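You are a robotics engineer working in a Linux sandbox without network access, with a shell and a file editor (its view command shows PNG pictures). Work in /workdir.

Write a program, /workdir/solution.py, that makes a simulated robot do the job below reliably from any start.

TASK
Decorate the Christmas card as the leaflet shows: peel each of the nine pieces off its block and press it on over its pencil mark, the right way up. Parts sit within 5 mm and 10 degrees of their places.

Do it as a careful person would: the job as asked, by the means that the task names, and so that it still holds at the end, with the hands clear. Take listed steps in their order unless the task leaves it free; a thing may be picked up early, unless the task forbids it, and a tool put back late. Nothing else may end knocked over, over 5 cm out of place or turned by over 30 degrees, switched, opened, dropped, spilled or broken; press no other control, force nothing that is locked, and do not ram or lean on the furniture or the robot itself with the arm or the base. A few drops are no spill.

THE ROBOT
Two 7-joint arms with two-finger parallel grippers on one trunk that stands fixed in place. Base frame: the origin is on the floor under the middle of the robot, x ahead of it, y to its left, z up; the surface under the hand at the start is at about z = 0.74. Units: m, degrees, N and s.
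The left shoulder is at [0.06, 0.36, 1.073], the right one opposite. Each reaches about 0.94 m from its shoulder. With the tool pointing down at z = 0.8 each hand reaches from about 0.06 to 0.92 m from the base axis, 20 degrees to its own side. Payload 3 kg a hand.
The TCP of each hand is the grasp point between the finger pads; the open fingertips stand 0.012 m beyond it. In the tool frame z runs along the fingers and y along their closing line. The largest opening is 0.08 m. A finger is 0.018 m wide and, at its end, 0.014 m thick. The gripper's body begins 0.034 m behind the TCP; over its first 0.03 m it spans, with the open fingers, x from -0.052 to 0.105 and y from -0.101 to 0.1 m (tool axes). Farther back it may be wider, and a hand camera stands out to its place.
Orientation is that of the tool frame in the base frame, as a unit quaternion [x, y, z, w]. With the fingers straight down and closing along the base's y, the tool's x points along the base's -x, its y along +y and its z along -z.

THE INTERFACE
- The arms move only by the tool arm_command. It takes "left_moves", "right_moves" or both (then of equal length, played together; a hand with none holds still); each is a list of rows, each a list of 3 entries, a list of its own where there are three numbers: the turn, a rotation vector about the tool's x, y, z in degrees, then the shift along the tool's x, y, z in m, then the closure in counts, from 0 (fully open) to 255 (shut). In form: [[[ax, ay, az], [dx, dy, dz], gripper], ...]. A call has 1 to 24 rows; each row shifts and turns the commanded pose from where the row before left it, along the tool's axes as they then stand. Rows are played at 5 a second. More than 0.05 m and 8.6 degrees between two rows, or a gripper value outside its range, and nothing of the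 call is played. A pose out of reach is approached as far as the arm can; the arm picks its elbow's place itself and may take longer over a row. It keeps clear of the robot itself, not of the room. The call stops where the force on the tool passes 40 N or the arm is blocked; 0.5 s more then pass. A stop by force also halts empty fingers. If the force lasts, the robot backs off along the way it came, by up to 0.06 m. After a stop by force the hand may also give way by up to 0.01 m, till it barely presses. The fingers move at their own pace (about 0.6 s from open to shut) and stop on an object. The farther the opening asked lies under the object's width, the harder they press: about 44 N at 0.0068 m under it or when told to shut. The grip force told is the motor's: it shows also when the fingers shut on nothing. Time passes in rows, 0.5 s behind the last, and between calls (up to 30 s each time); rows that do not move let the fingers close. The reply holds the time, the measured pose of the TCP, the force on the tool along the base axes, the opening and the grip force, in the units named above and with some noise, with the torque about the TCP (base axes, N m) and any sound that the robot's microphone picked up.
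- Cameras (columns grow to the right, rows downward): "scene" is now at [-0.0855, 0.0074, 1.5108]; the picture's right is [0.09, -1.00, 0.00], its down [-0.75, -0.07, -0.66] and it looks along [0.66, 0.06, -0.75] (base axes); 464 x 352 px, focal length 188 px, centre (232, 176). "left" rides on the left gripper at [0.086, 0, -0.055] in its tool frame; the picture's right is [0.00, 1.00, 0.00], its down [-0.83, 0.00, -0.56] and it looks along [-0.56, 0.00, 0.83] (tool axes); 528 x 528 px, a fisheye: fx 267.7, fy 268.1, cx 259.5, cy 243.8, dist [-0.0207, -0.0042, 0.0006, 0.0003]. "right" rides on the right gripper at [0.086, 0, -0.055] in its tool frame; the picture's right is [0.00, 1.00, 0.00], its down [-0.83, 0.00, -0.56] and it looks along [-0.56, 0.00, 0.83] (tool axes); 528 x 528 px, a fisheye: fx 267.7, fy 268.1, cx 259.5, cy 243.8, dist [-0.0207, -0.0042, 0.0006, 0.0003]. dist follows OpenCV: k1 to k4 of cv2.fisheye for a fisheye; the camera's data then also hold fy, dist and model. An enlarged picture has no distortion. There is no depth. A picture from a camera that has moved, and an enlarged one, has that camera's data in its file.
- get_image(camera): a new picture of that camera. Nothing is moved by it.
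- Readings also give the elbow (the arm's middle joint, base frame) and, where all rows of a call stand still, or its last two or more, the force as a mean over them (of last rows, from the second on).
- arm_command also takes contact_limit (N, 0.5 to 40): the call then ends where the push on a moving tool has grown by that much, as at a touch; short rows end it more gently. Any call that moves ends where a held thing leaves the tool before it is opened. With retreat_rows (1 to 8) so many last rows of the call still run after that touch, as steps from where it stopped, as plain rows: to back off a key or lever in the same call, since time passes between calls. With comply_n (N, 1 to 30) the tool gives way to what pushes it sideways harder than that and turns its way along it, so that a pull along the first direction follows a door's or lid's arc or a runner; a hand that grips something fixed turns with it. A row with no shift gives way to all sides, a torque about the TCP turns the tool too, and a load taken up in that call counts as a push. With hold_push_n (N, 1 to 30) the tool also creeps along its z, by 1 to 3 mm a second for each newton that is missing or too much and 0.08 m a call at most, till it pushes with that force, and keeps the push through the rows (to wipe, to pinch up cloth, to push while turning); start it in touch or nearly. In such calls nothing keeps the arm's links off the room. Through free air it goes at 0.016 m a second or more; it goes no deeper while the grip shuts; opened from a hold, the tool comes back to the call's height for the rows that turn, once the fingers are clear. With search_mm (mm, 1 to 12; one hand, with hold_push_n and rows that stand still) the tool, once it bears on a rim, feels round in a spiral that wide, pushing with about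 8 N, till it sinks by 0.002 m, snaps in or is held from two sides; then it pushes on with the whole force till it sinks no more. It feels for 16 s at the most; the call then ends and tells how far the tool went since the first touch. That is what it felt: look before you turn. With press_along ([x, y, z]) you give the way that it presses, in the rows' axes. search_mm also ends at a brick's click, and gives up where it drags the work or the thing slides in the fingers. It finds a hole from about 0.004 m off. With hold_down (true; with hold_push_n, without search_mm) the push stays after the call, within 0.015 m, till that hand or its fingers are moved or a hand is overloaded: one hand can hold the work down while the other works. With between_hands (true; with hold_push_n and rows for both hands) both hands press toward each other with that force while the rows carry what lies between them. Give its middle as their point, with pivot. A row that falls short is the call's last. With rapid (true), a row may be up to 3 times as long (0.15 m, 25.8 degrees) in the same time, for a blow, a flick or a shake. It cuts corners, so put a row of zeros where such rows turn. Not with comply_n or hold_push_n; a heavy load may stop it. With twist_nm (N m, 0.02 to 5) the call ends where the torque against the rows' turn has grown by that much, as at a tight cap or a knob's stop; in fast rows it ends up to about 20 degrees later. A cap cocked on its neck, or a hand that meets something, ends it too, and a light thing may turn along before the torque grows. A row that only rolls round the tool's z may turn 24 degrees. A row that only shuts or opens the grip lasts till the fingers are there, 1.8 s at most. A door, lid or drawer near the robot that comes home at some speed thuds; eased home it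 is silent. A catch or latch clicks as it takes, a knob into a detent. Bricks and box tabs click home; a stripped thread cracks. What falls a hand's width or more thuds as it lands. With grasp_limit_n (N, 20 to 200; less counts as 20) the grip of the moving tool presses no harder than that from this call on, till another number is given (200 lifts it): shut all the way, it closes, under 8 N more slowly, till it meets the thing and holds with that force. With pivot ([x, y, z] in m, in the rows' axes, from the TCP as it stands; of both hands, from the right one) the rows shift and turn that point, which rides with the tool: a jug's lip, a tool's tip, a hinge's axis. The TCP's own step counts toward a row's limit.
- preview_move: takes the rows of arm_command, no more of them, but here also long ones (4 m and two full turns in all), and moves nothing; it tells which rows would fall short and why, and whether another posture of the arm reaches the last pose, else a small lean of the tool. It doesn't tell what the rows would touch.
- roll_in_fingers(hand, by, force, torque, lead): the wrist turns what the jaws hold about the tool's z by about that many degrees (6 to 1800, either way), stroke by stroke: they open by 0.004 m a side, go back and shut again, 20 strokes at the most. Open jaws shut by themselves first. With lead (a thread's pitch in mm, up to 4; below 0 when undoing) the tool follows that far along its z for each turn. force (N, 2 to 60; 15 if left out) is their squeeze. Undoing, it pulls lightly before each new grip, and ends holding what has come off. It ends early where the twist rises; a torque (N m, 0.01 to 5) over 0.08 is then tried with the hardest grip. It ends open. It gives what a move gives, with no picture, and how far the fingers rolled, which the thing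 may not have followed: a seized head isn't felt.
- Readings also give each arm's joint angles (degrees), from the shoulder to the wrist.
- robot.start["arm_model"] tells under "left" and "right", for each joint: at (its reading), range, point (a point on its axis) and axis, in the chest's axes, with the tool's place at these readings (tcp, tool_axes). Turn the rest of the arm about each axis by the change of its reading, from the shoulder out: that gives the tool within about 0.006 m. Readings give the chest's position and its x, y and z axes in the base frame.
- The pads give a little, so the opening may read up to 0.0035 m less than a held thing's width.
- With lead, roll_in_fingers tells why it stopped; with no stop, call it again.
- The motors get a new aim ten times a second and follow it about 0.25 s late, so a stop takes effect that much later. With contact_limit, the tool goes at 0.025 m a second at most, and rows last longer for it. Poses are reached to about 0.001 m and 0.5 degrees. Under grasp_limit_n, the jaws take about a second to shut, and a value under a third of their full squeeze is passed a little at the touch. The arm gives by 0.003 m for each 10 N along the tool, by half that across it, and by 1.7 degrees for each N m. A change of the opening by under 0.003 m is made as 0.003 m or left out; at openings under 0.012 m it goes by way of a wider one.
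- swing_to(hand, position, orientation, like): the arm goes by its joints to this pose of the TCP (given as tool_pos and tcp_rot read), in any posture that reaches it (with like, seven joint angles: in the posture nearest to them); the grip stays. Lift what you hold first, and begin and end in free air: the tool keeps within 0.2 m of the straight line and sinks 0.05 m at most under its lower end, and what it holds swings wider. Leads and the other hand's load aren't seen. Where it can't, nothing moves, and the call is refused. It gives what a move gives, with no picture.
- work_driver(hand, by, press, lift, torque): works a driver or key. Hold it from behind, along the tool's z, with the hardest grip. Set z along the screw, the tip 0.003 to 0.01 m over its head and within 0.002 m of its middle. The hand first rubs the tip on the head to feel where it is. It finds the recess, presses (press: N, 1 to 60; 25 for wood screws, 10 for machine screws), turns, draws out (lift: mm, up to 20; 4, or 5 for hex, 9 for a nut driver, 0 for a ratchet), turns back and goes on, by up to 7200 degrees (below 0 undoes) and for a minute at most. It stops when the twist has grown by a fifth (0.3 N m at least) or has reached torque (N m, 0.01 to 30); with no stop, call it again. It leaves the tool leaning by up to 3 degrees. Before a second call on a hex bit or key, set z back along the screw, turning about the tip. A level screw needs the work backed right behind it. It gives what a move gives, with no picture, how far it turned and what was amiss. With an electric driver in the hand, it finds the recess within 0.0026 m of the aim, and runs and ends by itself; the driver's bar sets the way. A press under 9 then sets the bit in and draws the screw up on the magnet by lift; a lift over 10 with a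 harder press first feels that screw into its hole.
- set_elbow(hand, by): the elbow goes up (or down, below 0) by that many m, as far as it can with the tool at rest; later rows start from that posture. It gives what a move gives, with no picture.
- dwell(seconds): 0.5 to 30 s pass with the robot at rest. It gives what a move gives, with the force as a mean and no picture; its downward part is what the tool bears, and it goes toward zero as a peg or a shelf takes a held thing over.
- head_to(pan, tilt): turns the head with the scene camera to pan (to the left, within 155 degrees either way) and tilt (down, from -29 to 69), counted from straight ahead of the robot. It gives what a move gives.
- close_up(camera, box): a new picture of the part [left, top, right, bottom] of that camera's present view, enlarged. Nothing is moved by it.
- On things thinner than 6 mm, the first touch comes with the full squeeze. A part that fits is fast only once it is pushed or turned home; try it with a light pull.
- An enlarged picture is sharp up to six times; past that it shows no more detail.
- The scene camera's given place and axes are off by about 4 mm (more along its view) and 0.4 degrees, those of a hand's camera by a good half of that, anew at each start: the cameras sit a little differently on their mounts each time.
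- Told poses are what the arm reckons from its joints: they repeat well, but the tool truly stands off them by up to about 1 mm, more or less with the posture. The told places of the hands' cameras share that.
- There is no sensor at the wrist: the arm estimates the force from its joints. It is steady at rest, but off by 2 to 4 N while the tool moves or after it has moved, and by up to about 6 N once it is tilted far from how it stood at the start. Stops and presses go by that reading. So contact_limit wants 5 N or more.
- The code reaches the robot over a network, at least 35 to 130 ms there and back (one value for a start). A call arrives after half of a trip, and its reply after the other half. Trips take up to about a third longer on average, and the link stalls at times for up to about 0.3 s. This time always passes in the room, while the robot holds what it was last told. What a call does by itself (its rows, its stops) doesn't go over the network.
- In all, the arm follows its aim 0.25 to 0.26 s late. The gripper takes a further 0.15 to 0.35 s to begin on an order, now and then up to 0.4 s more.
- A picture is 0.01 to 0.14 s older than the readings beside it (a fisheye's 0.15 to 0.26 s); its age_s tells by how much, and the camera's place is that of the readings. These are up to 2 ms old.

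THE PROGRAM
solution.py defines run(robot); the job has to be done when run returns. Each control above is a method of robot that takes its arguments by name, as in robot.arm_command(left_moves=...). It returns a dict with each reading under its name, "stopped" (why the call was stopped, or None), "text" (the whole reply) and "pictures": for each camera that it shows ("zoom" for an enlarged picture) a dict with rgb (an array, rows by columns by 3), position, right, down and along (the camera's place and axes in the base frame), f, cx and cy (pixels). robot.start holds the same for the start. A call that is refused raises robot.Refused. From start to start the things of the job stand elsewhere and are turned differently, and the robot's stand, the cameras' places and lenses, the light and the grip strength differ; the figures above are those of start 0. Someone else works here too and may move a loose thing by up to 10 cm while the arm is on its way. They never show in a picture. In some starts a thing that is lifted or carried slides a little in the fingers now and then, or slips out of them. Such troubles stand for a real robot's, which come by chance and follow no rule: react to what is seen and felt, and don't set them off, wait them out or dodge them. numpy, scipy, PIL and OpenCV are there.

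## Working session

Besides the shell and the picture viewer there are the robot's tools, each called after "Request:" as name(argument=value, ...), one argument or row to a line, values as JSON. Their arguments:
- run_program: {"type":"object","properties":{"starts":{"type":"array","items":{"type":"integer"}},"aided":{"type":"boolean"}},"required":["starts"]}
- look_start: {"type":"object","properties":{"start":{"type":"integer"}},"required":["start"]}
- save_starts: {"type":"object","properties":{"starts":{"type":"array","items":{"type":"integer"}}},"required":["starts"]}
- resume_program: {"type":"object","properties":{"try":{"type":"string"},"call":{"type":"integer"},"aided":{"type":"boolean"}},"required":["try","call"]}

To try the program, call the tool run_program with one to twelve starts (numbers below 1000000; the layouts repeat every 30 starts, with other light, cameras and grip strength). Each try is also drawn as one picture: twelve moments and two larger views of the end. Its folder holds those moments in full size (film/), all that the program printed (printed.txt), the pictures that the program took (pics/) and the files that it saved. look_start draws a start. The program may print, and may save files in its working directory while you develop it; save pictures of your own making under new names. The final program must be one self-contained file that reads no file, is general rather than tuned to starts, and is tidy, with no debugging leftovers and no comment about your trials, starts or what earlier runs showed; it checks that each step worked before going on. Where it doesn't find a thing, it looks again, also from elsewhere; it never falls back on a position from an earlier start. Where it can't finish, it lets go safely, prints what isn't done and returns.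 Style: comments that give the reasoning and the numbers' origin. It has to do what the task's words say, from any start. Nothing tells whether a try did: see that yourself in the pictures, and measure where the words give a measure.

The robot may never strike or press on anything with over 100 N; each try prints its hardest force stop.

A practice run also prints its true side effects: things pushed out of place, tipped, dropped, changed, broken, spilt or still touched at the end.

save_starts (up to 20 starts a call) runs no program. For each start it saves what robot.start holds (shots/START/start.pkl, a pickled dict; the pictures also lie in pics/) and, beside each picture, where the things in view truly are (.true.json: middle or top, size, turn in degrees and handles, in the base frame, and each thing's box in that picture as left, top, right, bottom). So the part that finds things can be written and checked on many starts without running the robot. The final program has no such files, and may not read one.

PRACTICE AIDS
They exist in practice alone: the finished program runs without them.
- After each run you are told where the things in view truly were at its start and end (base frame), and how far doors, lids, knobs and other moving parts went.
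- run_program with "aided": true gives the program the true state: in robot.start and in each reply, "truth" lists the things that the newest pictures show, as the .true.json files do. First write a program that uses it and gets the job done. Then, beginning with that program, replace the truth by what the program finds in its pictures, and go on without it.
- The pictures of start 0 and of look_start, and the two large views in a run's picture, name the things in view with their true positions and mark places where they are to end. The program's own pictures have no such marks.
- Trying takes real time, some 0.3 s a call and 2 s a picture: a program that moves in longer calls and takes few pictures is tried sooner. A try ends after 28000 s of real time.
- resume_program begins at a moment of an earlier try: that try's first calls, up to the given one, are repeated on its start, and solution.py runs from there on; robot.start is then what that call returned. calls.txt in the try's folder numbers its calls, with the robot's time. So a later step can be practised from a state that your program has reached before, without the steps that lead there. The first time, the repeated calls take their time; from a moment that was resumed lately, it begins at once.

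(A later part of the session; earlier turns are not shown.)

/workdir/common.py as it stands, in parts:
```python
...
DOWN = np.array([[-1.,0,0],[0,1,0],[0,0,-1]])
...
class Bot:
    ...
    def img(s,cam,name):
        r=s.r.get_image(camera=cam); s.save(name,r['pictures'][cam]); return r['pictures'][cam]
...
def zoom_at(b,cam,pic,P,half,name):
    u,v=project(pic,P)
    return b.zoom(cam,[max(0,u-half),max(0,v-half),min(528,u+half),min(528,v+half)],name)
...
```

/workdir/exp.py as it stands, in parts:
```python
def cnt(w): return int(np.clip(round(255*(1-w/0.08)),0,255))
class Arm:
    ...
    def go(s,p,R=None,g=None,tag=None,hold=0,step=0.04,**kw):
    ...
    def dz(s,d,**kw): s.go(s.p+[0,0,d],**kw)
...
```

Request:
run_program(
  starts=[0,30,60],
  aided=true,
)

```text
start 0: the program crashed; ended at 6 s after 5 calls; force stops 0; side effects: none; picture: runs/015_start0/film.png
truly, at the start (base frame, m): fir twig middle [0.64, 0.225, 0.761], turned -90.0 degrees; holly garland middle [0.515, -0.175, 0.761], turned -90.0 degrees; large pine cone middle [0.67, 0.155, 0.761], turned -110.0 degrees; small pine cone middle [0.58, 0.155, 0.761], turned -65.0 degrees; greeting strip middle [0.58, -0.175, 0.761], turned -84.0 degrees; wired ribbon bow middle [0.51, 0.19, 0.764], turned -100.0 degrees; red jewel middle [0.655, -0.175, 0.762], turned -90.0 degrees; gold jewel middle [0.655, -0.13, 0.762], turned -90.0 degrees; red jewel middle [0.655, -0.22, 0.762], turned -90.0 degrees; card blank middle [0.61, 0.01, 0.76], turned -90.0 degrees; teal project board middle [0.6, 0.01, 0.751], turned -90.0 degrees; leaflet middle [0.904, 0.024, 0.873], turned -78.0 degrees
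truly, at the end (base frame, m): fir twig middle [0.64, 0.225, 0.761], turned -90.0 degrees; holly garland middle [0.515, -0.175, 0.761], turned -90.0 degrees; large pine cone middle [0.67, 0.155, 0.761], turned -110.0 degrees; small pine cone middle [0.58, 0.155, 0.761], turned -65.0 degrees; greeting strip middle [0.58, -0.175, 0.761], turned -84.0 degrees; wired ribbon bow middle [0.51, 0.19, 0.764], turned -100.0 degrees; red jewel middle [0.655, -0.175, 0.762], turned -90.0 degrees; gold jewel middle [0.655, -0.13, 0.762], turned -90.0 degrees; red jewel middle [0.655, -0.22, 0.762], turned -90.0 degrees; card blank middle [0.61, 0.01, 0.76], turned -90.0 degrees; teal project board middle [0.6, 0.01, 0.751], turned -90.0 degrees; folded red t-shirt middle [0.595, 0.706, 0.771], turned -89.0 degrees
SHIRT listed at 3.5
Traceback (most recent call last):
  File "solution.py", line 157, in run
    if z<1.1: job(w,0,0.33)
              ~~~^^^^^^^^^^
  File "solution.py", line 104, in job
    look(A['left'],'l');look(A['right'],'r')
    ~~~~^^^^^^^^^^^^^^^
  File "solution.py", line 96, in look
    r=robot.get_image(camera=a.h); upd(r['truth']); b.save(tag,r['pictures'][a.h])
  File "solution.py", line 148, in f
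    ds=r['clock']-s.c; s.c=r['clock']
       ~^^^^^^^^^
KeyError: 'clock'

start 30: the program crashed; ended at 5 s after 5 calls; force stops 0; side effects: none; picture: runs/015_start30/film.png
truly, at the start (base frame, m): fir twig middle [0.64, 0.225, 0.761], turned -90.0 degrees; holly garland middle [0.515, -0.175, 0.761], turned -90.0 degrees; large pine cone middle [0.67, 0.155, 0.761], turned -110.0 degrees; small pine cone middle [0.58, 0.155, 0.761], turned -65.0 degrees; greeting strip middle [0.58, -0.175, 0.761], turned -84.0 degrees; wired ribbon bow middle [0.51, 0.19, 0.764], turned -100.0 degrees; red jewel middle [0.655, -0.175, 0.762], turned -90.0 degrees; gold jewel middle [0.655, -0.13, 0.762], turned -90.0 degrees; red jewel middle [0.655, -0.22, 0.762], turned -90.0 degrees; card blank middle [0.61, 0.01, 0.76], turned -90.0 degrees; teal project board middle [0.6, 0.01, 0.751], turned -90.0 degrees; leaflet middle [0.904, 0.024, 0.873], turned -78.0 degrees
truly, at the end (base frame, m): fir twig middle [0.64, 0.225, 0.761], turned -90.0 degrees; holly garland middle [0.515, -0.175, 0.761], turned -90.0 degrees; large pine cone middle [0.67, 0.155, 0.761], turned -110.0 degrees; small pine cone middle [0.58, 0.155, 0.761], turned -65.0 degrees; greeting strip middle [0.58, -0.175, 0.761], turned -84.0 degrees; wired ribbon bow middle [0.51, 0.19, 0.764], turned -100.0 degrees; red jewel middle [0.655, -0.175, 0.762], turned -90.0 degrees; gold jewel middle [0.655, -0.13, 0.762], turned -90.0 degrees; red jewel middle [0.655, -0.22, 0.762], turned -90.0 degrees; card blank middle [0.61, 0.01, 0.76], turned -90.0 degrees; teal project board middle [0.6, 0.01, 0.751], turned -90.0 degrees
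Traceback (most recent call last):
  File "solution.py", line 158, in run
    elif z<1.12: job(w,1,0.22)
                 ~~~^^^^^^^^^^
  File "solution.py", line 104, in job
    look(A['left'],'l');look(A['right'],'r')
    ~~~~^^^^^^^^^^^^^^^
  File "solution.py", line 96, in look
    r=robot.get_image(camera=a.h); upd(r['truth']); b.save(tag,r['pictures'][a.h])
  File "solution.py", line 148, in f
    ds=r['clock']-s.c; s.c=r['clock']
       ~^^^^^^^^^
KeyError: 'clock'

start 60: the program crashed; ended at 5 s after 5 calls; force stops 0; side effects: none; picture: runs/015_start60/film.png
truly, at the start (base frame, m): fir twig middle [0.64, 0.225, 0.761], turned -90.0 degrees; holly garland middle [0.515, -0.175, 0.761], turned -90.0 degrees; large pine cone middle [0.67, 0.155, 0.761], turned -110.0 degrees; small pine cone middle [0.58, 0.155, 0.761], turned -65.0 degrees; greeting strip middle [0.58, -0.175, 0.761], turned -84.0 degrees; wired ribbon bow middle [0.51, 0.19, 0.764], turned -100.0 degrees; red jewel middle [0.655, -0.175, 0.762], turned -90.0 degrees; gold jewel middle [0.655, -0.13, 0.762], turned -90.0 degrees; red jewel middle [0.655, -0.22, 0.762], turned -90.0 degrees; card blank middle [0.61, 0.01, 0.76], turned -90.0 degrees; teal project board middle [0.6, 0.01, 0.751], turned -90.0 degrees
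truly, at the end (base frame, m): fir twig middle [0.64, 0.225, 0.761], turned -90.0 degrees; holly garland middle [0.515, -0.175, 0.761], turned -90.0 degrees; large pine cone middle [0.67, 0.155, 0.761], turned -110.0 degrees; small pine cone middle [0.58, 0.155, 0.761], turned -65.0 degrees; greeting strip middle [0.58, -0.175, 0.761], turned -84.0 degrees; wired ribbon bow middle [0.51, 0.19, 0.764], turned -100.0 degrees; red jewel middle [0.655, -0.175, 0.762], turned -90.0 degrees; gold jewel middle [0.655, -0.13, 0.762], turned -90.0 degrees; red jewel middle [0.655, -0.22, 0.762], turned -90.0 degrees; card blank middle [0.61, 0.01, 0.76], turned -90.0 degrees; teal project board middle [0.6, 0.01, 0.751], turned -90.0 degrees
Traceback (most recent call last):
  File "solution.py", line 159, in run
    else: job(w,9,0.22)
          ~~~^^^^^^^^^^
  File "solution.py", line 104, in job
    look(A['left'],'l');look(A['right'],'r')
    ~~~~^^^^^^^^^^^^^^^
  File "solution.py", line 96, in look
    r=robot.get_image(camera=a.h); upd(r['truth']); b.save(tag,r['pictures'][a.h])
  File "solution.py", line 148, in f
    ds=r['clock']-s.c; s.c=r['clock']
       ~^^^^^^^^^
KeyError: 'clock'
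```

```bash
cd /workdir; sed -i "s/ds=r\['clock'\]-s.c; s.c=r\['clock'\]/c=r.get('clock',s.c); ds=c-s.c; s.c=c/" body.py; cat common.py exp.py body.py > solution.py
```

```text
(no output)
```

Request:
run_program(
  starts=[0,30,60],
  aided=true,
)

```text
start 0: the program ran to its end; ended at 251 s after 128 calls; force stops 0; side effects: none; picture: runs/016_start0/film.png
truly, at the start (base frame, m): fir twig middle [0.64, 0.225, 0.761], turned -90.0 degrees; holly garland middle [0.515, -0.175, 0.761], turned -90.0 degrees; large pine cone middle [0.67, 0.155, 0.761], turned -110.0 degrees; small pine cone middle [0.58, 0.155, 0.761], turned -65.0 degrees; greeting strip middle [0.58, -0.175, 0.761], turned -84.0 degrees; wired ribbon bow middle [0.51, 0.19, 0.764], turned -100.0 degrees; red jewel middle [0.655, -0.175, 0.762], turned -90.0 degrees; gold jewel middle [0.655, -0.13, 0.762], turned -90.0 degrees; red jewel middle [0.655, -0.22, 0.762], turned -90.0 degrees; card blank middle [0.61, 0.01, 0.76], turned -90.0 degrees; teal project board middle [0.6, 0.01, 0.751], turned -90.0 degrees; leaflet middle [0.904, 0.024, 0.873], turned -78.0 degrees
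truly, at the end (base frame, m): fir twig middle [0.64, 0.225, 0.761], turned -90.0 degrees; holly garland middle [0.515, -0.175, 0.761], turned -90.0 degrees; large pine cone middle [0.67, 0.155, 0.761], turned -110.0 degrees; small pine cone middle [0.58, 0.155, 0.761], turned -65.0 degrees; greeting strip middle [0.58, -0.175, 0.761], turned -84.0 degrees; wired ribbon bow middle [0.51, 0.19, 0.764], turned -100.0 degrees; red jewel middle [0.655, -0.175, 0.762], turned -90.0 degrees; gold jewel middle [0.655, -0.13, 0.762], turned -90.0 degrees; red jewel middle [0.655, -0.22, 0.762], turned -90.0 degrees; card blank middle [0.61, 0.01, 0.76], turned -90.0 degrees; teal project board middle [0.6, 0.01, 0.751], turned -90.0 degrees; folded red t-shirt middle [0.595, 0.706, 0.771], turned -89.0 degrees
SHIRT listed at 2.9
END 250.9 176.6482765674591 True

start 30: the program ran to its end; ended at 204 s after 114 calls; force stops 0; side effects: none; picture: runs/016_start30/film.png
truly, at the start (base frame, m): fir twig middle [0.64, 0.225, 0.761], turned -90.0 degrees; holly garland middle [0.515, -0.175, 0.761], turned -90.0 degrees; large pine cone middle [0.67, 0.155, 0.761], turned -110.0 degrees; small pine cone middle [0.58, 0.155, 0.761], turned -65.0 degrees; greeting strip middle [0.58, -0.175, 0.761], turned -84.0 degrees; wired ribbon bow middle [0.51, 0.19, 0.764], turned -100.0 degrees; red jewel middle [0.655, -0.175, 0.762], turned -90.0 degrees; gold jewel middle [0.655, -0.13, 0.762], turned -90.0 degrees; red jewel middle [0.655, -0.22, 0.762], turned -90.0 degrees; card blank middle [0.61, 0.01, 0.76], turned -90.0 degrees; teal project board middle [0.6, 0.01, 0.751], turned -90.0 degrees; leaflet middle [0.904, 0.024, 0.873], turned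 -78.0 degrees
truly, at the end (base frame, m): fir twig middle [0.64, 0.051, 0.763], turned -90.0 degrees; holly garland middle [0.515, -0.175, 0.761], turned -90.0 degrees; large pine cone middle [0.67, 0.155, 0.761], turned -110.0 degrees; small pine cone middle [0.58, 0.155, 0.761], turned -65.0 degrees; greeting strip middle [0.58, -0.175, 0.761], turned -84.0 degrees; wired ribbon bow middle [0.51, 0.19, 0.764], turned -100.0 degrees; red jewel middle [0.655, -0.175, 0.762], turned -90.0 degrees; gold jewel middle [0.655, -0.13, 0.762], turned -90.0 degrees; red jewel middle [0.655, -0.22, 0.762], turned -90.0 degrees; card blank middle [0.61, 0.01, 0.76], turned -90.0 degrees; teal project board middle [0.6, 0.01, 0.751], turned -90.0 degrees
    RESULT fir twig [0. 1. 3.] -90.0 0 [0.761, 0.764] [0.61 0.01 0.76]
SLOW 204.2 18.60206413269043 2.0999999999999943
END 204.2 211.4689383506775 False

start 60: the program ran to its end; ended at 200 s after 156 calls; force stops 0; side effects: xc jewel is still touched; picture: runs/016_start60/film.png
truly, at the start (base frame, m): fir twig middle [0.64, 0.225, 0.761], turned -90.0 degrees; holly garland middle [0.515, -0.175, 0.761], turned -90.0 degrees; large pine cone middle [0.67, 0.155, 0.761], turned -110.0 degrees; small pine cone middle [0.58, 0.155, 0.761], turned -65.0 degrees; greeting strip middle [0.58, -0.175, 0.761], turned -84.0 degrees; wired ribbon bow middle [0.51, 0.19, 0.764], turned -100.0 degrees; red jewel middle [0.655, -0.175, 0.762], turned -90.0 degrees; gold jewel middle [0.655, -0.13, 0.762], turned -90.0 degrees; red jewel middle [0.655, -0.22, 0.762], turned -90.0 degrees; card blank middle [0.61, 0.01, 0.76], turned -90.0 degrees; teal project board middle [0.6, 0.01, 0.751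], turned -90.0 degrees
truly, at the end (base frame, m): fir twig middle [0.638, 0.054, 0.763], turned -86.0 degrees; holly garland middle [0.542, 0.01, 0.763], turned -90.0 degrees; large pine cone middle [0.616, 0.006, 0.763], turned -90.0 degrees; small pine cone middle [0.671, 0.009, 0.763], turned -90.0 degrees; greeting strip middle [0.572, -0.014, 0.763], turned -90.0 degrees; wired ribbon bow middle [0.57, 0.047, 0.766], turned -90.0 degrees; red jewel middle [0.654, -0.175, 0.762], turned -90.0 degrees; gold jewel middle [0.639, -0.033, 0.764], turned -90.0 degrees; red jewel middle [0.67, -0.031, 0.764], turned -90.0 degrees; card blank middle [0.609, 0.011, 0.76], turned -90.0 degrees; teal project board middle [0.599, 0.01, 0.751], turned -90.0 degrees; leaflet middle [0.904, 0.024, 0.873], turned -78.0 degrees
    RESULT fir twig [0. 1. 3.] -90.0 0 [0.761, 0.764] [0.611 0.01  0.76 ]
    RESULT holly garland [ 0. -1.  3.] -90.0 0 [0.761, 0.764] [0.611 0.01  0.76 ]
    RESULT large pine cone [-1. -1.  3.] -90.0 0 [0.761, 0.764] [0.61  0.011 0.76 ]
    RESULT small pine cone [0. 0. 3.] -90.0 0 [0.761, 0.764] [0.61  0.011 0.76 ]
    RESULT greeting strip [-0.  0.  3.] -90.0 0 [0.761, 0.764] [0.609 0.01  0.76 ]
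    RESULT wired ribbon bow [-1.  0.  6.] -90.0 0 [0.761, 0.771] [0.609 0.01  0.76 ]
    RESULT red jewel [0. 0. 4.] -90.0 0 [0.761, 0.767] [0.609 0.011 0.76 ]
SLOW 200.2 36.236403703689575 2.0
END 200.2 331.70406556129456 False
```

```bash
cd /workdir; sed -n 66,80p runs/010_start0/calls.txt | tr '\n' ';'; sed -n 8,24p runs/016_start30/calls.txt | tr '\n' ';'; cat > body.py <<'E'
def run(robot):
    b=Bot(robot); a=Arm(b,'left'); a.g=255; a.R=DOWN
    def tw(): print('      ',[(t['centre'],t['yaw'],t['tilt']) for t in b.last.get('truth',[]) if t['name'] in('fir twig','small pine cone')])
    tw()
    for i in range(5):
        a.dz(-0.0015,hold=1,tag='down'); tw()
    a.dz(-0.005,hold=3,tag='push'); tw()
    a.dz(0.0055,hold=1,tag='rel'); tw()
    p=b.img('left','x'); zoom_at(b,'left',p,a.p,100,'x0')
    a.go(a.p,g=cnt(0.0297),tag='open'); tw()
    zoom_at(b,'left',p,a.p,100,'x1')
    a.go(a.p,hold=3,tag='open'); tw()
    a.dz(0.01,step=0.008,tag='up'); tw()
E
cat common.py exp.py body.py > solution.py
```

```text
66 88.0 s arm_command;67 88.1 s get_image;68 89.3 s arm_command;69 91.3 s arm_command;70 92.4 s arm_command;71 94.6 s arm_command;72 96.2 s arm_command;73 96.3 s get_image;74 98.4 s arm_command;75 99.4 s arm_command;76 99.5 s get_image;77 102.1 s arm_command;78 104.1 s arm_command;79 105.2 s arm_command;80 106.8 s arm_command;8 7.9 s arm_command;9 8.0 s get_image;10 9.2 s arm_command;11 11.0 s arm_command;12 12.0 s arm_command;13 14.0 s arm_command;14 15.6 s arm_command;15 15.6 s get_image;16 17.6 s arm_command;17 18.6 s arm_command;18 18.7 s get_image;19 20.8 s arm_command;20 22.7 s arm_command;21 23.7 s arm_command;22 25.1 s arm_command;23 26.9 s arm_command;24 27.0 s get_image;
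```

Request:
resume_program(
  try="runs/010_start0",
  call=76,
  aided=true,
)

```text
start 0: the program ran to its end; ended at 112 s after 13 calls; force stops 0; side effects: none; picture: runs/017_start0/film.png
truly, at the start (base frame, m): fir twig middle [0.64, 0.225, 0.761], turned -90.0 degrees; holly garland middle [0.515, -0.175, 0.761], turned -90.0 degrees; large pine cone middle [0.67, 0.155, 0.761], turned -110.0 degrees; small pine cone middle [0.58, 0.155, 0.761], turned -65.0 degrees; greeting strip middle [0.58, -0.175, 0.761], turned -84.0 degrees; wired ribbon bow middle [0.51, 0.19, 0.764], turned -100.0 degrees; red jewel middle [0.655, -0.175, 0.762], turned -90.0 degrees; gold jewel middle [0.655, -0.13, 0.762], turned -90.0 degrees; red jewel middle [0.655, -0.22, 0.762], turned -90.0 degrees; card blank middle [0.61, 0.01, 0.76], turned -90.0 degrees; teal project board middle [0.6, 0.01, 0.751], turned -90.0 degrees; leaflet middle [0.904, 0.024, 0.873], turned -78.0 degrees
truly, at the end (base frame, m): fir twig middle [0.639, 0.055, 0.763], turned -84.0 degrees; holly garland middle [0.543, 0.01, 0.763], turned -90.0 degrees; large pine cone middle [0.618, 0.006, 0.763], turned -90.0 degrees; small pine cone middle [0.671, 0.009, 0.763], turned -90.0 degrees; greeting strip middle [0.58, -0.174, 0.761], turned -84.0 degrees; red jewel middle [0.655, -0.174, 0.762], turned -90.0 degrees; gold jewel middle [0.655, -0.129, 0.762], turned -90.0 degrees; red jewel middle [0.655, -0.219, 0.762], turned -90.0 degrees; card blank middle [0.61, 0.01, 0.76], turned -90.0 degrees; teal project board middle [0.6, 0.011, 0.751], turned -90.0 degrees; leaflet middle [0.904, 0.024, 0.873], turned -78.0 degrees
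       [([0.64, 0.05, 0.763], -90.0, 0), ([0.671, 0.009, 0.77], -90.0, 0)]
down       t=100.6 [0.6712, 0.0093, 0.7797] F [-1.2, 0.3, 0.9] T [-0.1, -0.01, 0.16] w 0.0257 17.1 j7 28.3  []
       [([0.64, 0.05, 0.763], -90.0, 0), ([0.671, 0.009, 0.768], -90.0, 0)]
down       t=101.6 [0.6709, 0.0093, 0.7781] F [-2.5, 0.5, 2.0] T [-0.11, -0.2, 0.15] w 0.0257 17.1 j7 28.3  []
       [([0.64, 0.05, 0.763], -90.0, 0), ([0.671, 0.009, 0.766], -90.0, 0)]
down       t=102.7 [0.6711, 0.0093, 0.7768] F [-1.0, -0.4, 3.3] T [0.02, -0.11, 0.13] w 0.0257 17.0 j7 28.3  []
       [([0.64, 0.05, 0.763], -90.0, 0), ([0.671, 0.009, 0.765], -90.0, 0)]
down       t=103.7 [0.6713, 0.0094, 0.7756] F [-0.6, -0.3, 1.5] T [0.0, -0.09, 0.16] w 0.0257 17.2 j7 28.3  []
       [([0.64, 0.05, 0.763], -90.0, 0), ([0.671, 0.009, 0.764], -90.0, 0)]
down       t=104.7 [0.6714, 0.0092, 0.7741] F [-2.4, 0.0, 4.9] T [0.04, -0.19, 0.15] w 0.0257 17.2 j7 28.3  []
       [([0.64, 0.05, 0.763], -90.0, 0), ([0.671, 0.009, 0.763], -90.0, 0)]
push       t=106.2 [0.6715, 0.0092, 0.774] F [-5.3, 1.5, 12.3] T [0.06, -0.22, 0.17] w 0.0257 16.6 j7 28.3  []
       [([0.64, 0.05, 0.763], -90.0, 0), ([0.671, 0.009, 0.763], -90.0, 0)]
rel        t=107.2 [0.6714, 0.0092, 0.7741] F [-1.5, -0.6, 2.9] T [0.01, -0.2, 0.15] w 0.0257 16.9 j7 28.3  []
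       [([0.64, 0.05, 0.763], -90.0, 0), ([0.671, 0.009, 0.763], -90.0, 0)]
open       t=109.0 [0.6714, 0.0092, 0.7741] F [-1.5, -0.7, 2.4] T [0.02, -0.21, 0.16] w 0.0299 0.1 j7 28.3  []
       [([0.639, 0.055, 0.763], -84.0, 0), ([0.671, 0.009, 0.763], -90.0, 0)]
open       t=110.6 [0.6714, 0.0092, 0.7741] F [-1.5, -0.7, 2.3] T [0.02, -0.2, 0.15] w 0.0299 0.1 j7 28.3  []
       [([0.639, 0.055, 0.763], -84.0, 0), ([0.671, 0.009, 0.763], -90.0, 0)]
up         t=111.7 [0.6716, 0.0099, 0.7847] F [-0.1, -1.5, 1.0] T [0.23, -0.05, 0.14] w 0.0299 0.0 j7 28.3  []
       [([0.639, 0.055, 0.763], -84.0, 0), ([0.671, 0.009, 0.763], -90.0, 0)]
```

```bash
cd /workdir; d=$(ls -d runs/* | tail -1); python3 -c "
import cv2,numpy as np
cv2.imwrite('v/a.png',np.hstack([cv2.imread('$d/'+f'{n}.png')[::-1,::-1] for n in ['x0','x1']]))"
```

```text
(no output)
```

View /workdir/v/a.png

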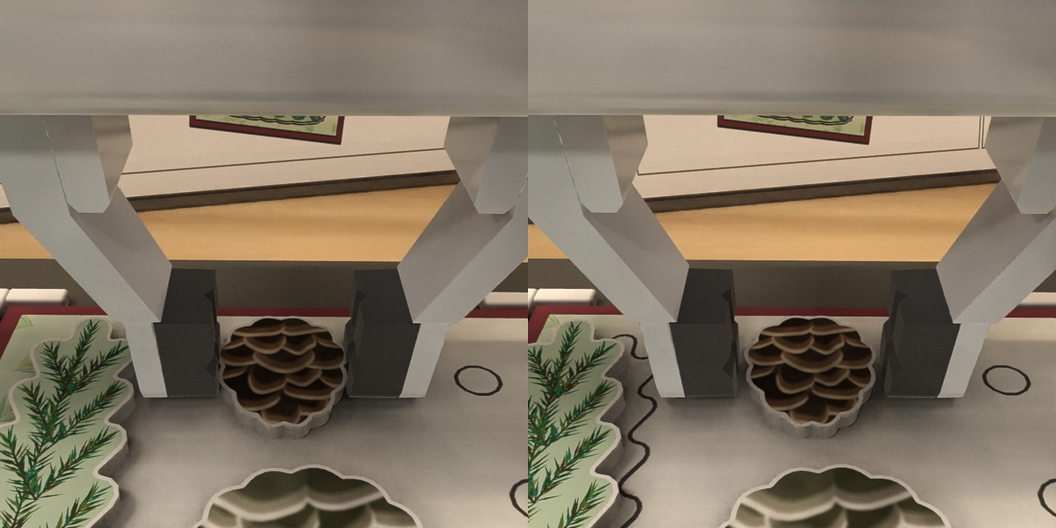

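```bash
cd /workdir; cat > body.py <<'E'
import time
def run(robot):
    b=Bot(robot); a=Arm(b,'left'); a.g=255; a.R=DOWN
    def tw(): print('      ',[(t['centre'],t['yaw'],t['tilt']) for t in b.last.get('truth',[]) if t['name'] in('fir twig','small pine cone')])
    a.dz(-0.0075,hold=1,step=0.003,tag='down'); tw()
    e=1
    for w in [0.020,0.0235,0.027,0.0302]:
        e=-e
        a.go(a.p+[0,0,0.0001*e],g=cnt(w),tag='open %.4f'%w); tw()
        for i in range(2): e=-e; a.go(a.p+[0,0,0.0001*e],tag='  '); tw()
    a.dz(0.02,step=0.008,tag='up'); tw()
    for w0,w1 in [(0.0,0.005),(0.0,0.015),(0.03,0.034),(0.03,0.04),(0.034,0.03)]:
        a.go(a.p,g=cnt(w0),hold=4,tag='from')
        e=-e; a.go(a.p+[0,0,0.0002*e],g=cnt(w1),tag='to %.4f'%w1)
        e=-e; a.go(a.p+[0,0,0.0002*e],tag='   ')
E
cat common.py exp.py body.py > solution.py
```

```text
(no output)
```

Request:
resume_program(
  try="runs/010_start0",
  call=76,
  aided=true,
)

```text
start 0: the program ran to its end; ended at 134 s after 29 calls; force stops 0; side effects: none; picture: runs/018_start0/film.png
truly, at the start (base frame, m): fir twig middle [0.64, 0.225, 0.761], turned -90.0 degrees; holly garland middle [0.515, -0.175, 0.761], turned -90.0 degrees; large pine cone middle [0.67, 0.155, 0.761], turned -110.0 degrees; small pine cone middle [0.58, 0.155, 0.761], turned -65.0 degrees; greeting strip middle [0.58, -0.175, 0.761], turned -84.0 degrees; wired ribbon bow middle [0.51, 0.19, 0.764], turned -100.0 degrees; red jewel middle [0.655, -0.175, 0.762], turned -90.0 degrees; gold jewel middle [0.655, -0.13, 0.762], turned -90.0 degrees; red jewel middle [0.655, -0.22, 0.762], turned -90.0 degrees; card blank middle [0.61, 0.01, 0.76], turned -90.0 degrees; teal project board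 middle [0.6, 0.01, 0.751], turned -90.0 degrees; leaflet middle [0.904, 0.024, 0.873], turned -78.0 degrees
truly, at the end (base frame, m): fir twig middle [0.639, 0.057, 0.763], turned -81.0 degrees; holly garland middle [0.543, 0.011, 0.763], turned -90.0 degrees; large pine cone middle [0.618, 0.006, 0.763], turned -90.0 degrees; small pine cone middle [0.671, 0.01, 0.763], turned -90.0 degrees; greeting strip middle [0.58, -0.174, 0.761], turned -84.0 degrees; red jewel middle [0.655, -0.174, 0.762], turned -90.0 degrees; gold jewel middle [0.655, -0.129, 0.762], turned -90.0 degrees; red jewel middle [0.655, -0.219, 0.762], turned -90.0 degrees; card blank middle [0.61, 0.011, 0.76], turned -90.0 degrees; teal project board middle [0.6, 0.011, 0.751], turned -90.0 degrees; leaflet middle [0.904, 0.024, 0.873], turned -78.0 degrees
3  []
       [([0.639, 0.057, 0.763], -81.0, 0), ([0.671, 0.01, 0.763], -90.0, 0)]
open 0.0302 t=110.6 [0.6708, 0.0098, 0.7736] F [-0.7, -2.0, 0.6] T [0.07, 0.01, 0.21] w 0.0299 0.1 j7 28.3  []
       [([0.639, 0.057, 0.763], -81.0, 0), ([0.671, 0.01, 0.763], -90.0, 0)]
           t=111.4 [0.6708, 0.0098, 0.7736] F [-0.7, -2.1, 0.6] T [0.07, 0.01, 0.23] w 0.0299 0.0 j7 28.3  []
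       [([0.639, 0.057, 0.763], -81.0, 0), ([0.671, 0.01, 0.763], -90.0, 0)]
           t=112.2 [0.6708, 0.0098, 0.7736] F [-0.8, -2.0, 0.5] T [0.07, 0.01, 0.22] w 0.0299 0.1 j7 28.3  []
       [([0.639, 0.057, 0.763], -81.0, 0), ([0.671, 0.01, 0.763], -90.0, 0)]
up         t=113.5 [0.6708, 0.0099, 0.7932] F [-0.1, -0.2, 0.6] T [-0.02, 0.03, 0.32] w 0.0299 0.1 j7 28.3  []
       [([0.639, 0.057, 0.763], -81.0, 0), ([0.671, 0.01, 0.763], -90.0, 0)]
from       t=116.5 [0.6709, 0.0099, 0.7937] F [-1.1, 0.1, -0.3] T [-0.08, -0.05, 0.23] w 0.0 23.9 j7 28.3  []
to 0.0050  t=117.7 [0.6709, 0.0099, 0.7937] F [-1.1, 0.1, -0.3] T [-0.08, -0.04, 0.24] w 0.006 0.0 j7 28.3  []
           t=118.6 [0.6709, 0.0099, 0.7937] F [-1.1, 0.1, -0.2] T [-0.09, -0.05, 0.25] w 0.006 0.1 j7 28.3  []
from       t=120.6 [0.6709, 0.0099, 0.7937] F [-1.1, 0.1, -0.3] T [-0.09, -0.05, 0.24] w 0.0 8.7 j7 28.3  []
to 0.0150  t=121.8 [0.6709, 0.0099, 0.7937] F [-1.1, 0.2, -0.2] T [-0.09, -0.04, 0.24] w 0.0151 0.0 j7 28.3  []
           t=122.7 [0.6709, 0.0099, 0.7937] F [-1.1, 0.1, -0.2] T [-0.09, -0.04, 0.24] w 0.0151 0.0 j7 28.3  []
from       t=124.5 [0.6709, 0.0099, 0.7937] F [-1.1, 0.1, -0.2] T [-0.1, -0.04, 0.24] w 0.0299 0.0 j7 28.3  []
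to 0.0340  t=125.8 [0.6709, 0.0099, 0.7937] F [-1.1, 0.1, -0.2] T [-0.09, -0.05, 0.24] w 0.0341 0.1 j7 28.3  []
           t=126.7 [0.6709, 0.0099, 0.7937] F [-1.1, 0.1, -0.2] T [-0.08, -0.06, 0.24] w 0.0341 0.0 j7 28.3  []
from       t=128.3 [0.6709, 0.0099, 0.7937] F [-1.1, 0.1, -0.2] T [-0.09, -0.05, 0.24] w 0.0299 0.0 j7 28.3  []
to 0.0400  t=129.3 [0.6709, 0.0099, 0.7937] F [-1.1, 0.1, -0.2] T [-0.09, -0.04, 0.24] w 0.04 0.0 j7 28.3  []
           t=130.1 [0.6709, 0.0099, 0.7937] F [-1.1, 0.0, -0.1] T [-0.08, -0.04, 0.23] w 0.04 0.0 j7 28.3  []
from       t=132.2 [0.6709, 0.0099, 0.7937] F [-1.1, 0.0, -0.1] T [-0.07, -0.04, 0.24] w 0.033 0.2 j7 28.3  []
to 0.0300  t=133.6 [0.6709, 0.0099, 0.7937] F [-1.1, 0.0, -0.2] T [-0.08, -0.04, 0.23] w 0.0299 0.1 j7 28.3  []
           t=134.4 [0.6709, 0.0099, 0.7937] F [-1.1, 0.0, -0.2] T [-0.07, -0.04, 0.24] w 0.0299 0.1 j7 28.3  []
```

```bash
cd /workdir; cat $(ls -d runs/* | tail -1)/printed.txt | sed -e 's/T \[[^]]*\]//' -e 's/stopped in row.*/STOP/' | cut -c1-160 | head -14
```

```text
down       t=101.0 [0.671, 0.0094, 0.7743] F [-0.5, -1.2, 1.9]  w 0.0257 16.8 j7 28.3  []
       [([0.64, 0.05, 0.763], -90.0, 0), ([0.671, 0.009, 0.763], -90.0, 0)]
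open 0.0200 t=101.8 [0.671, 0.0094, 0.7743] F [-0.7, -0.6, 2.4]  w 0.0257 16.3 j7 28.3  []
       [([0.64, 0.05, 0.763], -90.0, 0), ([0.671, 0.009, 0.763], -90.0, 0)]
           t=102.6 [0.671, 0.0094, 0.7743] F [-0.8, -0.7, 2.5]  w 0.0257 16.3 j7 28.3  []
       [([0.64, 0.05, 0.763], -90.0, 0), ([0.671, 0.009, 0.763], -90.0, 0)]
           t=103.5 [0.671, 0.0094, 0.7743] F [-0.7, -0.7, 2.5]  w 0.0257 17.0 j7 28.3  []
       [([0.64, 0.05, 0.763], -90.0, 0), ([0.671, 0.009, 0.763], -90.0, 0)]
open 0.0235 t=104.3 [0.671, 0.0094, 0.7743] F [-0.7, -0.7, 2.5]  w 0.0257 16.3 j7 28.3  []
       [([0.64, 0.05, 0.763], -90.0, 0), ([0.671, 0.009, 0.763], -90.0, 0)]
           t=105.1 [0.671, 0.0094, 0.7743] F [-0.7, -0.7, 2.5]  w 0.0257 16.9 j7 28.3  []
       [([0.64, 0.05, 0.763], -90.0, 0), ([0.671, 0.009, 0.763], -90.0, 0)]
           t=106.0 [0.671, 0.0094, 0.7743] F [-0.6, -0.6, 2.5]  w 0.0257 16.9 j7 28.3  []
       [([0.64, 0.05, 0.763], -90.0, 0), ([0.671, 0.009, 0.763], -90.0, 0)]
```

```bash
cd /workdir; cat $(ls -d runs/* | tail -1)/printed.txt | sed -e 's/T \[[^]]*\]//' -e 's/stopped in row.*/STOP/' | cut -c1-160 | sed -n 15,22p
```

```text
open 0.0270 t=107.5 [0.6707, 0.0098, 0.7736] F [-0.8, -2.0, 0.8]  w 0.027 0.9 j7 28.3  []
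       [([0.639, 0.057, 0.763], -81.0, 0), ([0.671, 0.01, 0.763], -90.0, 0)]
           t=108.4 [0.6708, 0.0098, 0.7736] F [-0.8, -2.0, 0.5]  w 0.027 0.5 j7 28.3  []
       [([0.639, 0.057, 0.763], -81.0, 0), ([0.671, 0.01, 0.763], -90.0, 0)]
           t=109.2 [0.6708, 0.0098, 0.7736] F [-0.8, -2.0, 0.5]  w 0.027 1.2 j7 28.3  []
       [([0.639, 0.057, 0.763], -81.0, 0), ([0.671, 0.01, 0.763], -90.0, 0)]
open 0.0302 t=110.6 [0.6708, 0.0098, 0.7736] F [-0.7, -2.0, 0.6]  w 0.0299 0.1 j7 28.3  []
       [([0.639, 0.057, 0.763], -81.0, 0), ([0.671, 0.01, 0.763], -90.0, 0)]
```

```bash
cd /workdir; cat > body.py <<'E'
def run(robot):
    b=Bot(robot); a=Arm(b,'left'); a.R=DOWN
    e=1
    for w0,w1 in [(0.03,0.0315),(0.03,0.0335),(0.03,0.035),(0.03,0.037),(0.03,0.04),(0.03,0.05),(0.034,0.03),(0.011,0.015),(0.011,0.02)]:
        a.go(a.p,g=cnt(w0+0.02),hold=1)
        a.go(a.p,g=cnt(w0),hold=2); t0=b.last['clock']; out=[b.last['left_grip_width']]
        for i in range(3):
            e=-e; a.go(a.p+[0,0,0.006*e],g=cnt(w1)); out.append((round(b.last['clock']-t0,2),b.last['left_grip_width']))
        print(w0,w1,out)
E
cat common.py exp.py body.py > solution.py
```

```text
(no output)
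```

Request:
run_program(
  starts=[0,30],
)

```text
start 0: the program ran to its end; ended at 53 s after 45 calls; force stops 0; side effects: none; picture: runs/019_start0/film.png
truly, at the start (base frame, m): fir twig middle [0.64, 0.225, 0.761], turned -90.0 degrees; holly garland middle [0.515, -0.175, 0.761], turned -90.0 degrees; large pine cone middle [0.67, 0.155, 0.761], turned -110.0 degrees; small pine cone middle [0.58, 0.155, 0.761], turned -65.0 degrees; greeting strip middle [0.58, -0.175, 0.761], turned -84.0 degrees; wired ribbon bow middle [0.51, 0.19, 0.764], turned -100.0 degrees; red jewel middle [0.655, -0.175, 0.762], turned -90.0 degrees; gold jewel middle [0.655, -0.13, 0.762], turned -90.0 degrees; red jewel middle [0.655, -0.22, 0.762], turned -90.0 degrees; card blank middle [0.61, 0.01, 0.76], turned -90.0 degrees; teal project board middle [0.6, 0.01, 0.751], turned -90.0 degrees; leaflet middle [0.904, 0.024, 0.873], turned -78.0 degrees
truly, at the end (base frame, m): fir twig middle [0.64, 0.225, 0.761], turned -90.0 degrees; holly garland middle [0.515, -0.175, 0.761], turned -90.0 degrees; large pine cone middle [0.67, 0.155, 0.761], turned -110.0 degrees; small pine cone middle [0.58, 0.155, 0.761], turned -65.0 degrees; greeting strip middle [0.58, -0.175, 0.761], turned -84.0 degrees; wired ribbon bow middle [0.51, 0.19, 0.764], turned -100.0 degrees; red jewel middle [0.655, -0.175, 0.762], turned -90.0 degrees; gold jewel middle [0.655, -0.13, 0.762], turned -90.0 degrees; red jewel middle [0.655, -0.22, 0.762], turned -90.0 degrees; card blank middle [0.61, 0.01, 0.76], turned -90.0 degrees; teal project board middle [0.6, 0.01, 0.751], turned -90.0 degrees; leaflet middle [0.904, 0.024, 0.873], turned -78.0 degrees
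0.03 0.0315 [0.0299, (0.9, 0.0299), (1.7, 0.0299), (2.5, 0.0299)]
0.03 0.0335 [0.0299, (1.3, 0.0341), (2.2, 0.0341), (3.0, 0.0341)]
0.03 0.035 [0.0299, (1.4, 0.0351), (2.2, 0.0351), (3.0, 0.0351)]
0.03 0.037 [0.0299, (1.4, 0.0369), (2.3, 0.0369), (3.1, 0.0369)]
0.03 0.04 [0.0299, (1.3, 0.04), (2.1, 0.04), (2.9, 0.04)]
0.03 0.05 [0.0299, (1.3, 0.0499), (2.1, 0.0499), (3.0, 0.0499)]
0.034 0.03 [0.0341, (1.4, 0.0299), (2.2, 0.0299), (3.0, 0.0299)]
0.011 0.015 [0.0109, (1.3, 0.0151), (2.1, 0.0151), (3.0, 0.0151)]
0.011 0.02 [0.0109, (1.3, 0.02), (2.2, 0.02), (3.0, 0.02)]

start 30: the program ran to its end; ended at 51 s after 45 calls; force stops 0; side effects: none; picture: runs/019_start30/film.png
truly, at the start (base frame, m): fir twig middle [0.64, 0.225, 0.761], turned -90.0 degrees; holly garland middle [0.515, -0.175, 0.761], turned -90.0 degrees; large pine cone middle [0.67, 0.155, 0.761], turned -110.0 degrees; small pine cone middle [0.58, 0.155, 0.761], turned -65.0 degrees; greeting strip middle [0.58, -0.175, 0.761], turned -84.0 degrees; wired ribbon bow middle [0.51, 0.19, 0.764], turned -100.0 degrees; red jewel middle [0.655, -0.175, 0.762], turned -90.0 degrees; gold jewel middle [0.655, -0.13, 0.762], turned -90.0 degrees; red jewel middle [0.655, -0.22, 0.762], turned -90.0 degrees; card blank middle [0.61, 0.01, 0.76], turned -90.0 degrees; teal project board middle [0.6, 0.01, 0.751], turned -90.0 degrees; leaflet middle [0.904, 0.024, 0.873], turned -78.0 degrees
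truly, at the end (base frame, m): fir twig middle [0.64, 0.225, 0.761], turned -90.0 degrees; holly garland middle [0.515, -0.175, 0.761], turned -90.0 degrees; large pine cone middle [0.67, 0.155, 0.761], turned -110.0 degrees; small pine cone middle [0.58, 0.155, 0.761], turned -65.0 degrees; greeting strip middle [0.58, -0.175, 0.761], turned -84.0 degrees; wired ribbon bow middle [0.51, 0.19, 0.764], turned -100.0 degrees; red jewel middle [0.655, -0.175, 0.762], turned -90.0 degrees; gold jewel middle [0.655, -0.13, 0.762], turned -90.0 degrees; red jewel middle [0.655, -0.22, 0.762], turned -90.0 degrees; card blank middle [0.61, 0.01, 0.76], turned -90.0 degrees; teal project board middle [0.6, 0.01, 0.751], turned -90.0 degrees; leaflet middle [0.904, 0.024, 0.873], turned -78.0 degrees
0.03 0.0315 [0.03, (0.8, 0.03), (1.5, 0.03), (2.3, 0.03)]
0.03 0.0335 [0.03, (1.3, 0.034), (2.1, 0.034), (2.9, 0.034)]
0.03 0.035 [0.03, (1.3, 0.0349), (2.1, 0.0349), (2.9, 0.0349)]
0.03 0.037 [0.03, (1.3, 0.037), (2.0, 0.037), (2.8, 0.037)]
0.03 0.04 [0.03, (1.3, 0.04), (2.1, 0.04), (2.9, 0.04)]
0.03 0.05 [0.03, (1.3, 0.0499), (2.1, 0.0499), (2.9, 0.0499)]
0.034 0.03 [0.034, (1.2, 0.03), (2.0, 0.03), (3.0, 0.03)]
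0.011 0.015 [0.0109, (1.3, 0.015), (2.1, 0.015), (2.9, 0.015)]
0.011 0.02 [0.0109, (1.3, 0.0199), (2.0, 0.0199), (2.8, 0.0199)]
```

```bash
cd /workdir; cat > body.py <<'E'
def run(robot):
    b=Bot(robot); a=Arm(b,'left'); a.g=255; a.R=DOWN
    def tw(): print('      ',[(t['centre'],t['yaw'],t['tilt']) for t in b.last.get('truth',[]) if t['name'] in('fir twig','small pine cone')])
    p0=a.p.copy()
    for dy in [-0.010,-0.006,-0.003]:
        a.go(p0+[0,dy,0]); 
        a.dz(-0.0075,hold=1,step=0.003,tag='down'); tw()
        a.go(a.p,g=cnt(0.0297),tag='open'); tw()
        a.go(a.p,g=255,hold=1,tag='shut'); tw()
        a.dz(0.02,step=0.005)
E
cat common.py exp.py body.py > solution.py
```

```text
(no output)
```

Request:
resume_program(
  try="runs/010_start0",
  call=76,
  aided=true,
)

```text
start 0: the program ran to its end; ended at 120 s after 15 calls; force stops 0; side effects: xc cone small is still touched; picture: runs/020_start0/film.png
truly, at the start (base frame, m): fir twig middle [0.64, 0.225, 0.761], turned -90.0 degrees; holly garland middle [0.515, -0.175, 0.761], turned -90.0 degrees; large pine cone middle [0.67, 0.155, 0.761], turned -110.0 degrees; small pine cone middle [0.58, 0.155, 0.761], turned -65.0 degrees; greeting strip middle [0.58, -0.175, 0.761], turned -84.0 degrees; wired ribbon bow middle [0.51, 0.19, 0.764], turned -100.0 degrees; red jewel middle [0.655, -0.175, 0.762], turned -90.0 degrees; gold jewel middle [0.655, -0.13, 0.762], turned -90.0 degrees; red jewel middle [0.655, -0.22, 0.762], turned -90.0 degrees; card blank middle [0.61, 0.01, 0.76], turned -90.0 degrees; teal project board middle [0.6, 0.01, 0.751], turned -90.0 degrees; leaflet middle [0.904, 0.024, 0.873], turned -78.0 degrees
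truly, at the end (base frame, m): fir twig middle [0.64, 0.051, 0.763], turned -89.0 degrees; holly garland middle [0.543, 0.011, 0.763], turned -90.0 degrees; large pine cone middle [0.618, 0.007, 0.763], turned -90.0 degrees; small pine cone middle [0.672, 0.007, 0.782], turned -89.0 degrees; greeting strip middle [0.58, -0.174, 0.761], turned -84.0 degrees; red jewel middle [0.655, -0.174, 0.762], turned -90.0 degrees; gold jewel middle [0.655, -0.129, 0.762], turned -90.0 degrees; red jewel middle [0.655, -0.219, 0.762], turned -90.0 degrees; card blank middle [0.61, 0.011, 0.76], turned -90.0 degrees; teal project board middle [0.6, 0.011, 0.751], turned -90.0 degrees; leaflet middle [0.904, 0.024, 0.873], turned -78.0 degrees
down       t=101.8 [0.6715, -0.0005, 0.7742] F [-1.6, 0.7, 1.9] T [-0.1, -0.19, 0.13] w 0.0257 17.0 j7 29.0  []
       [([0.64, 0.05, 0.763], -90.0, 0), ([0.672, -0.001, 0.763], -90.0, 0)]
open       t=103.7 [0.6711, -0.0007, 0.7736] F [-0.1, -0.1, 1.0] T [-0.03, -0.04, 0.09] w 0.0289 0.1 j7 29.1  []
       [([0.64, 0.05, 0.763], -90.0, 0), ([0.672, -0.001, 0.763], -90.0, 0)]
shut       t=105.0 [0.6711, -0.0007, 0.7737] F [0.2, 0.2, 0.9] T [-0.07, 0.03, 0.09] w 0.026 17.5 j7 29.1  []
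       [([0.64, 0.051, 0.763], -90.0, 0), ([0.672, -0.001, 0.763], -90.0, 0)]
down       t=108.8 [0.6716, 0.0033, 0.7743] F [-1.0, -1.0, 0.9] T [0.11, -0.08, 0.05] w 0.026 17.4 j7 28.8  []
       [([0.64, 0.051, 0.763], -90.0, 0), ([0.672, 0.003, 0.763], -90.0, 0)]
open       t=110.2 [0.6717, 0.003, 0.7736] F [-2.0, -1.4, 1.9] T [0.12, -0.19, 0.12] w 0.0299 0.0 j7 28.8  []
       [([0.64, 0.051, 0.763], -90.0, 0), ([0.672, 0.004, 0.763], -89.0, 0)]
shut       t=111.8 [0.6714, 0.0041, 0.7736] F [-2.2, -0.6, 1.4] T [0.08, -0.25, 0.1] w 0.026 16.9 j7 28.8  []
       [([0.64, 0.051, 0.763], -90.0, 0), ([0.672, 0.004, 0.763], -89.0, 0)]
down       t=115.7 [0.6712, 0.007, 0.7736] F [-1.6, -0.6, 0.2] T [-0.05, -0.09, 0.07] w 0.026 16.7 j7 28.6  []
       [([0.64, 0.051, 0.763], -90.0, 0), ([0.671, 0.007, 0.763], -89.0, 0)]
open       t=117.0 [0.6712, 0.007, 0.7737] F [-1.6, -0.6, 0.2] T [-0.05, -0.1, 0.07] w 0.0299 0.1 j7 28.6  []
       [([0.64, 0.051, 0.763], -89.0, 0), ([0.671, 0.007, 0.763], -89.0, 0)]
shut       t=118.4 [0.6712, 0.007, 0.7736] F [-1.5, -0.6, 0.3] T [-0.05, -0.09, 0.07] w 0.026 16.7 j7 28.6  []
       [([0.64, 0.051, 0.763], -89.0, 0), ([0.671, 0.007, 0.763], -89.0, 0)]
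```

```bash
cd /workdir; sed -i 's/for dy in \[-0.010,-0.006,-0.003\]/for dy in [-0.004,-0.001,0.0005]/' body.py; cat common.py exp.py body.py > solution.py
```

```text
(no output)
```

Request:
resume_program(
  try="runs/010_start0",
  call=76,
  aided=true,
)

```text
start 0: the program ran to its end; ended at 119 s after 15 calls; force stops 0; side effects: xc cone small is still touched; picture: runs/021_start0/film.png
truly, at the start (base frame, m): fir twig middle [0.64, 0.225, 0.761], turned -90.0 degrees; holly garland middle [0.515, -0.175, 0.761], turned -90.0 degrees; large pine cone middle [0.67, 0.155, 0.761], turned -110.0 degrees; small pine cone middle [0.58, 0.155, 0.761], turned -65.0 degrees; greeting strip middle [0.58, -0.175, 0.761], turned -84.0 degrees; wired ribbon bow middle [0.51, 0.19, 0.764], turned -100.0 degrees; red jewel middle [0.655, -0.175, 0.762], turned -90.0 degrees; gold jewel middle [0.655, -0.13, 0.762], turned -90.0 degrees; red jewel middle [0.655, -0.22, 0.762], turned -90.0 degrees; card blank middle [0.61, 0.01, 0.76], turned -90.0 degrees; teal project board middle [0.6, 0.01, 0.751], turned -90.0 degrees; leaflet middle [0.904, 0.024, 0.873], turned -78.0 degrees
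truly, at the end (base frame, m): fir twig middle [0.64, 0.053, 0.763], turned -86.0 degrees; holly garland middle [0.543, 0.01, 0.763], turned -90.0 degrees; large pine cone middle [0.618, 0.006, 0.763], turned -90.0 degrees; small pine cone middle [0.671, 0.01, 0.783], turned -90.0 degrees; greeting strip middle [0.58, -0.175, 0.761], turned -84.0 degrees; red jewel middle [0.655, -0.174, 0.762], turned -90.0 degrees; gold jewel middle [0.655, -0.129, 0.762], turned -90.0 degrees; red jewel middle [0.655, -0.219, 0.762], turned -90.0 degrees; card blank middle [0.61, 0.01, 0.76], turned -90.0 degrees; teal project board middle [0.6, 0.01, 0.751], turned -90.0 degrees; leaflet middle [0.904, 0.024, 0.873], turned -78.0 degrees
down       t=101.8 [0.6711, 0.0061, 0.7742] F [-2.0, -0.2, 1.3] T [0.04, -0.15, 0.15] w 0.0257 17.0 j7 28.5  []
       [([0.64, 0.05, 0.763], -90.0, 0), ([0.671, 0.006, 0.763], -90.0, 0)]
open       t=103.2 [0.6709, 0.0062, 0.7735] F [-1.4, 0.1, 2.4] T [0.1, -0.1, 0.15] w 0.0299 0.6 j7 28.6  []
       [([0.64, 0.05, 0.763], -90.0, 0), ([0.671, 0.006, 0.763], -90.0, 0)]
shut       t=104.7 [0.6708, 0.0057, 0.7736] F [-2.6, -1.3, 0.4] T [0.12, -0.25, 0.07] w 0.0257 17.2 j7 28.6  []
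       [([0.64, 0.05, 0.763], -90.0, 0), ([0.671, 0.006, 0.763], -90.0, 0)]
down       t=108.5 [0.6711, 0.0083, 0.7739] F [-2.5, -0.7, 1.0] T [0.11, -0.36, 0.07] w 0.0257 17.1 j7 28.5  []
       [([0.64, 0.05, 0.763], -90.0, 0), ([0.671, 0.008, 0.763], -90.0, 0)]
open       t=109.6 [0.6711, 0.0083, 0.774] F [-2.5, -0.7, 1.1] T [0.12, -0.36, 0.06] w 0.0299 0.1 j7 28.5  []
       [([0.64, 0.05, 0.763], -90.0, 0), ([0.671, 0.008, 0.763], -90.0, 0)]
shut       t=111.0 [0.6711, 0.0083, 0.774] F [-2.5, -0.7, 1.0] T [0.11, -0.35, 0.07] w 0.0257 16.8 j7 28.5  []
       [([0.64, 0.05, 0.763], -90.0, 0), ([0.671, 0.008, 0.763], -89.0, 0)]
down       t=114.9 [0.6708, 0.0101, 0.7739] F [-0.8, -0.8, 1.0] T [0.1, -0.01, 0.19] w 0.0257 17.1 j7 28.4  []
       [([0.64, 0.05, 0.763], -90.0, 0), ([0.671, 0.01, 0.763], -89.0, 0)]
open       t=116.1 [0.6708, 0.0101, 0.7738] F [-0.8, -0.8, 1.0] T [0.1, -0.02, 0.18] w 0.0299 0.1 j7 28.4  []
       [([0.64, 0.053, 0.763], -86.0, 0), ([0.671, 0.01, 0.763], -89.0, 0)]
shut       t=117.5 [0.6708, 0.0101, 0.7738] F [-0.9, -0.8, 1.0] T [0.08, -0.01, 0.18] w 0.0257 16.8 j7 28.4  []
       [([0.64, 0.053, 0.763], -86.0, 0), ([0.671, 0.01, 0.763], -90.0, 0)]
```

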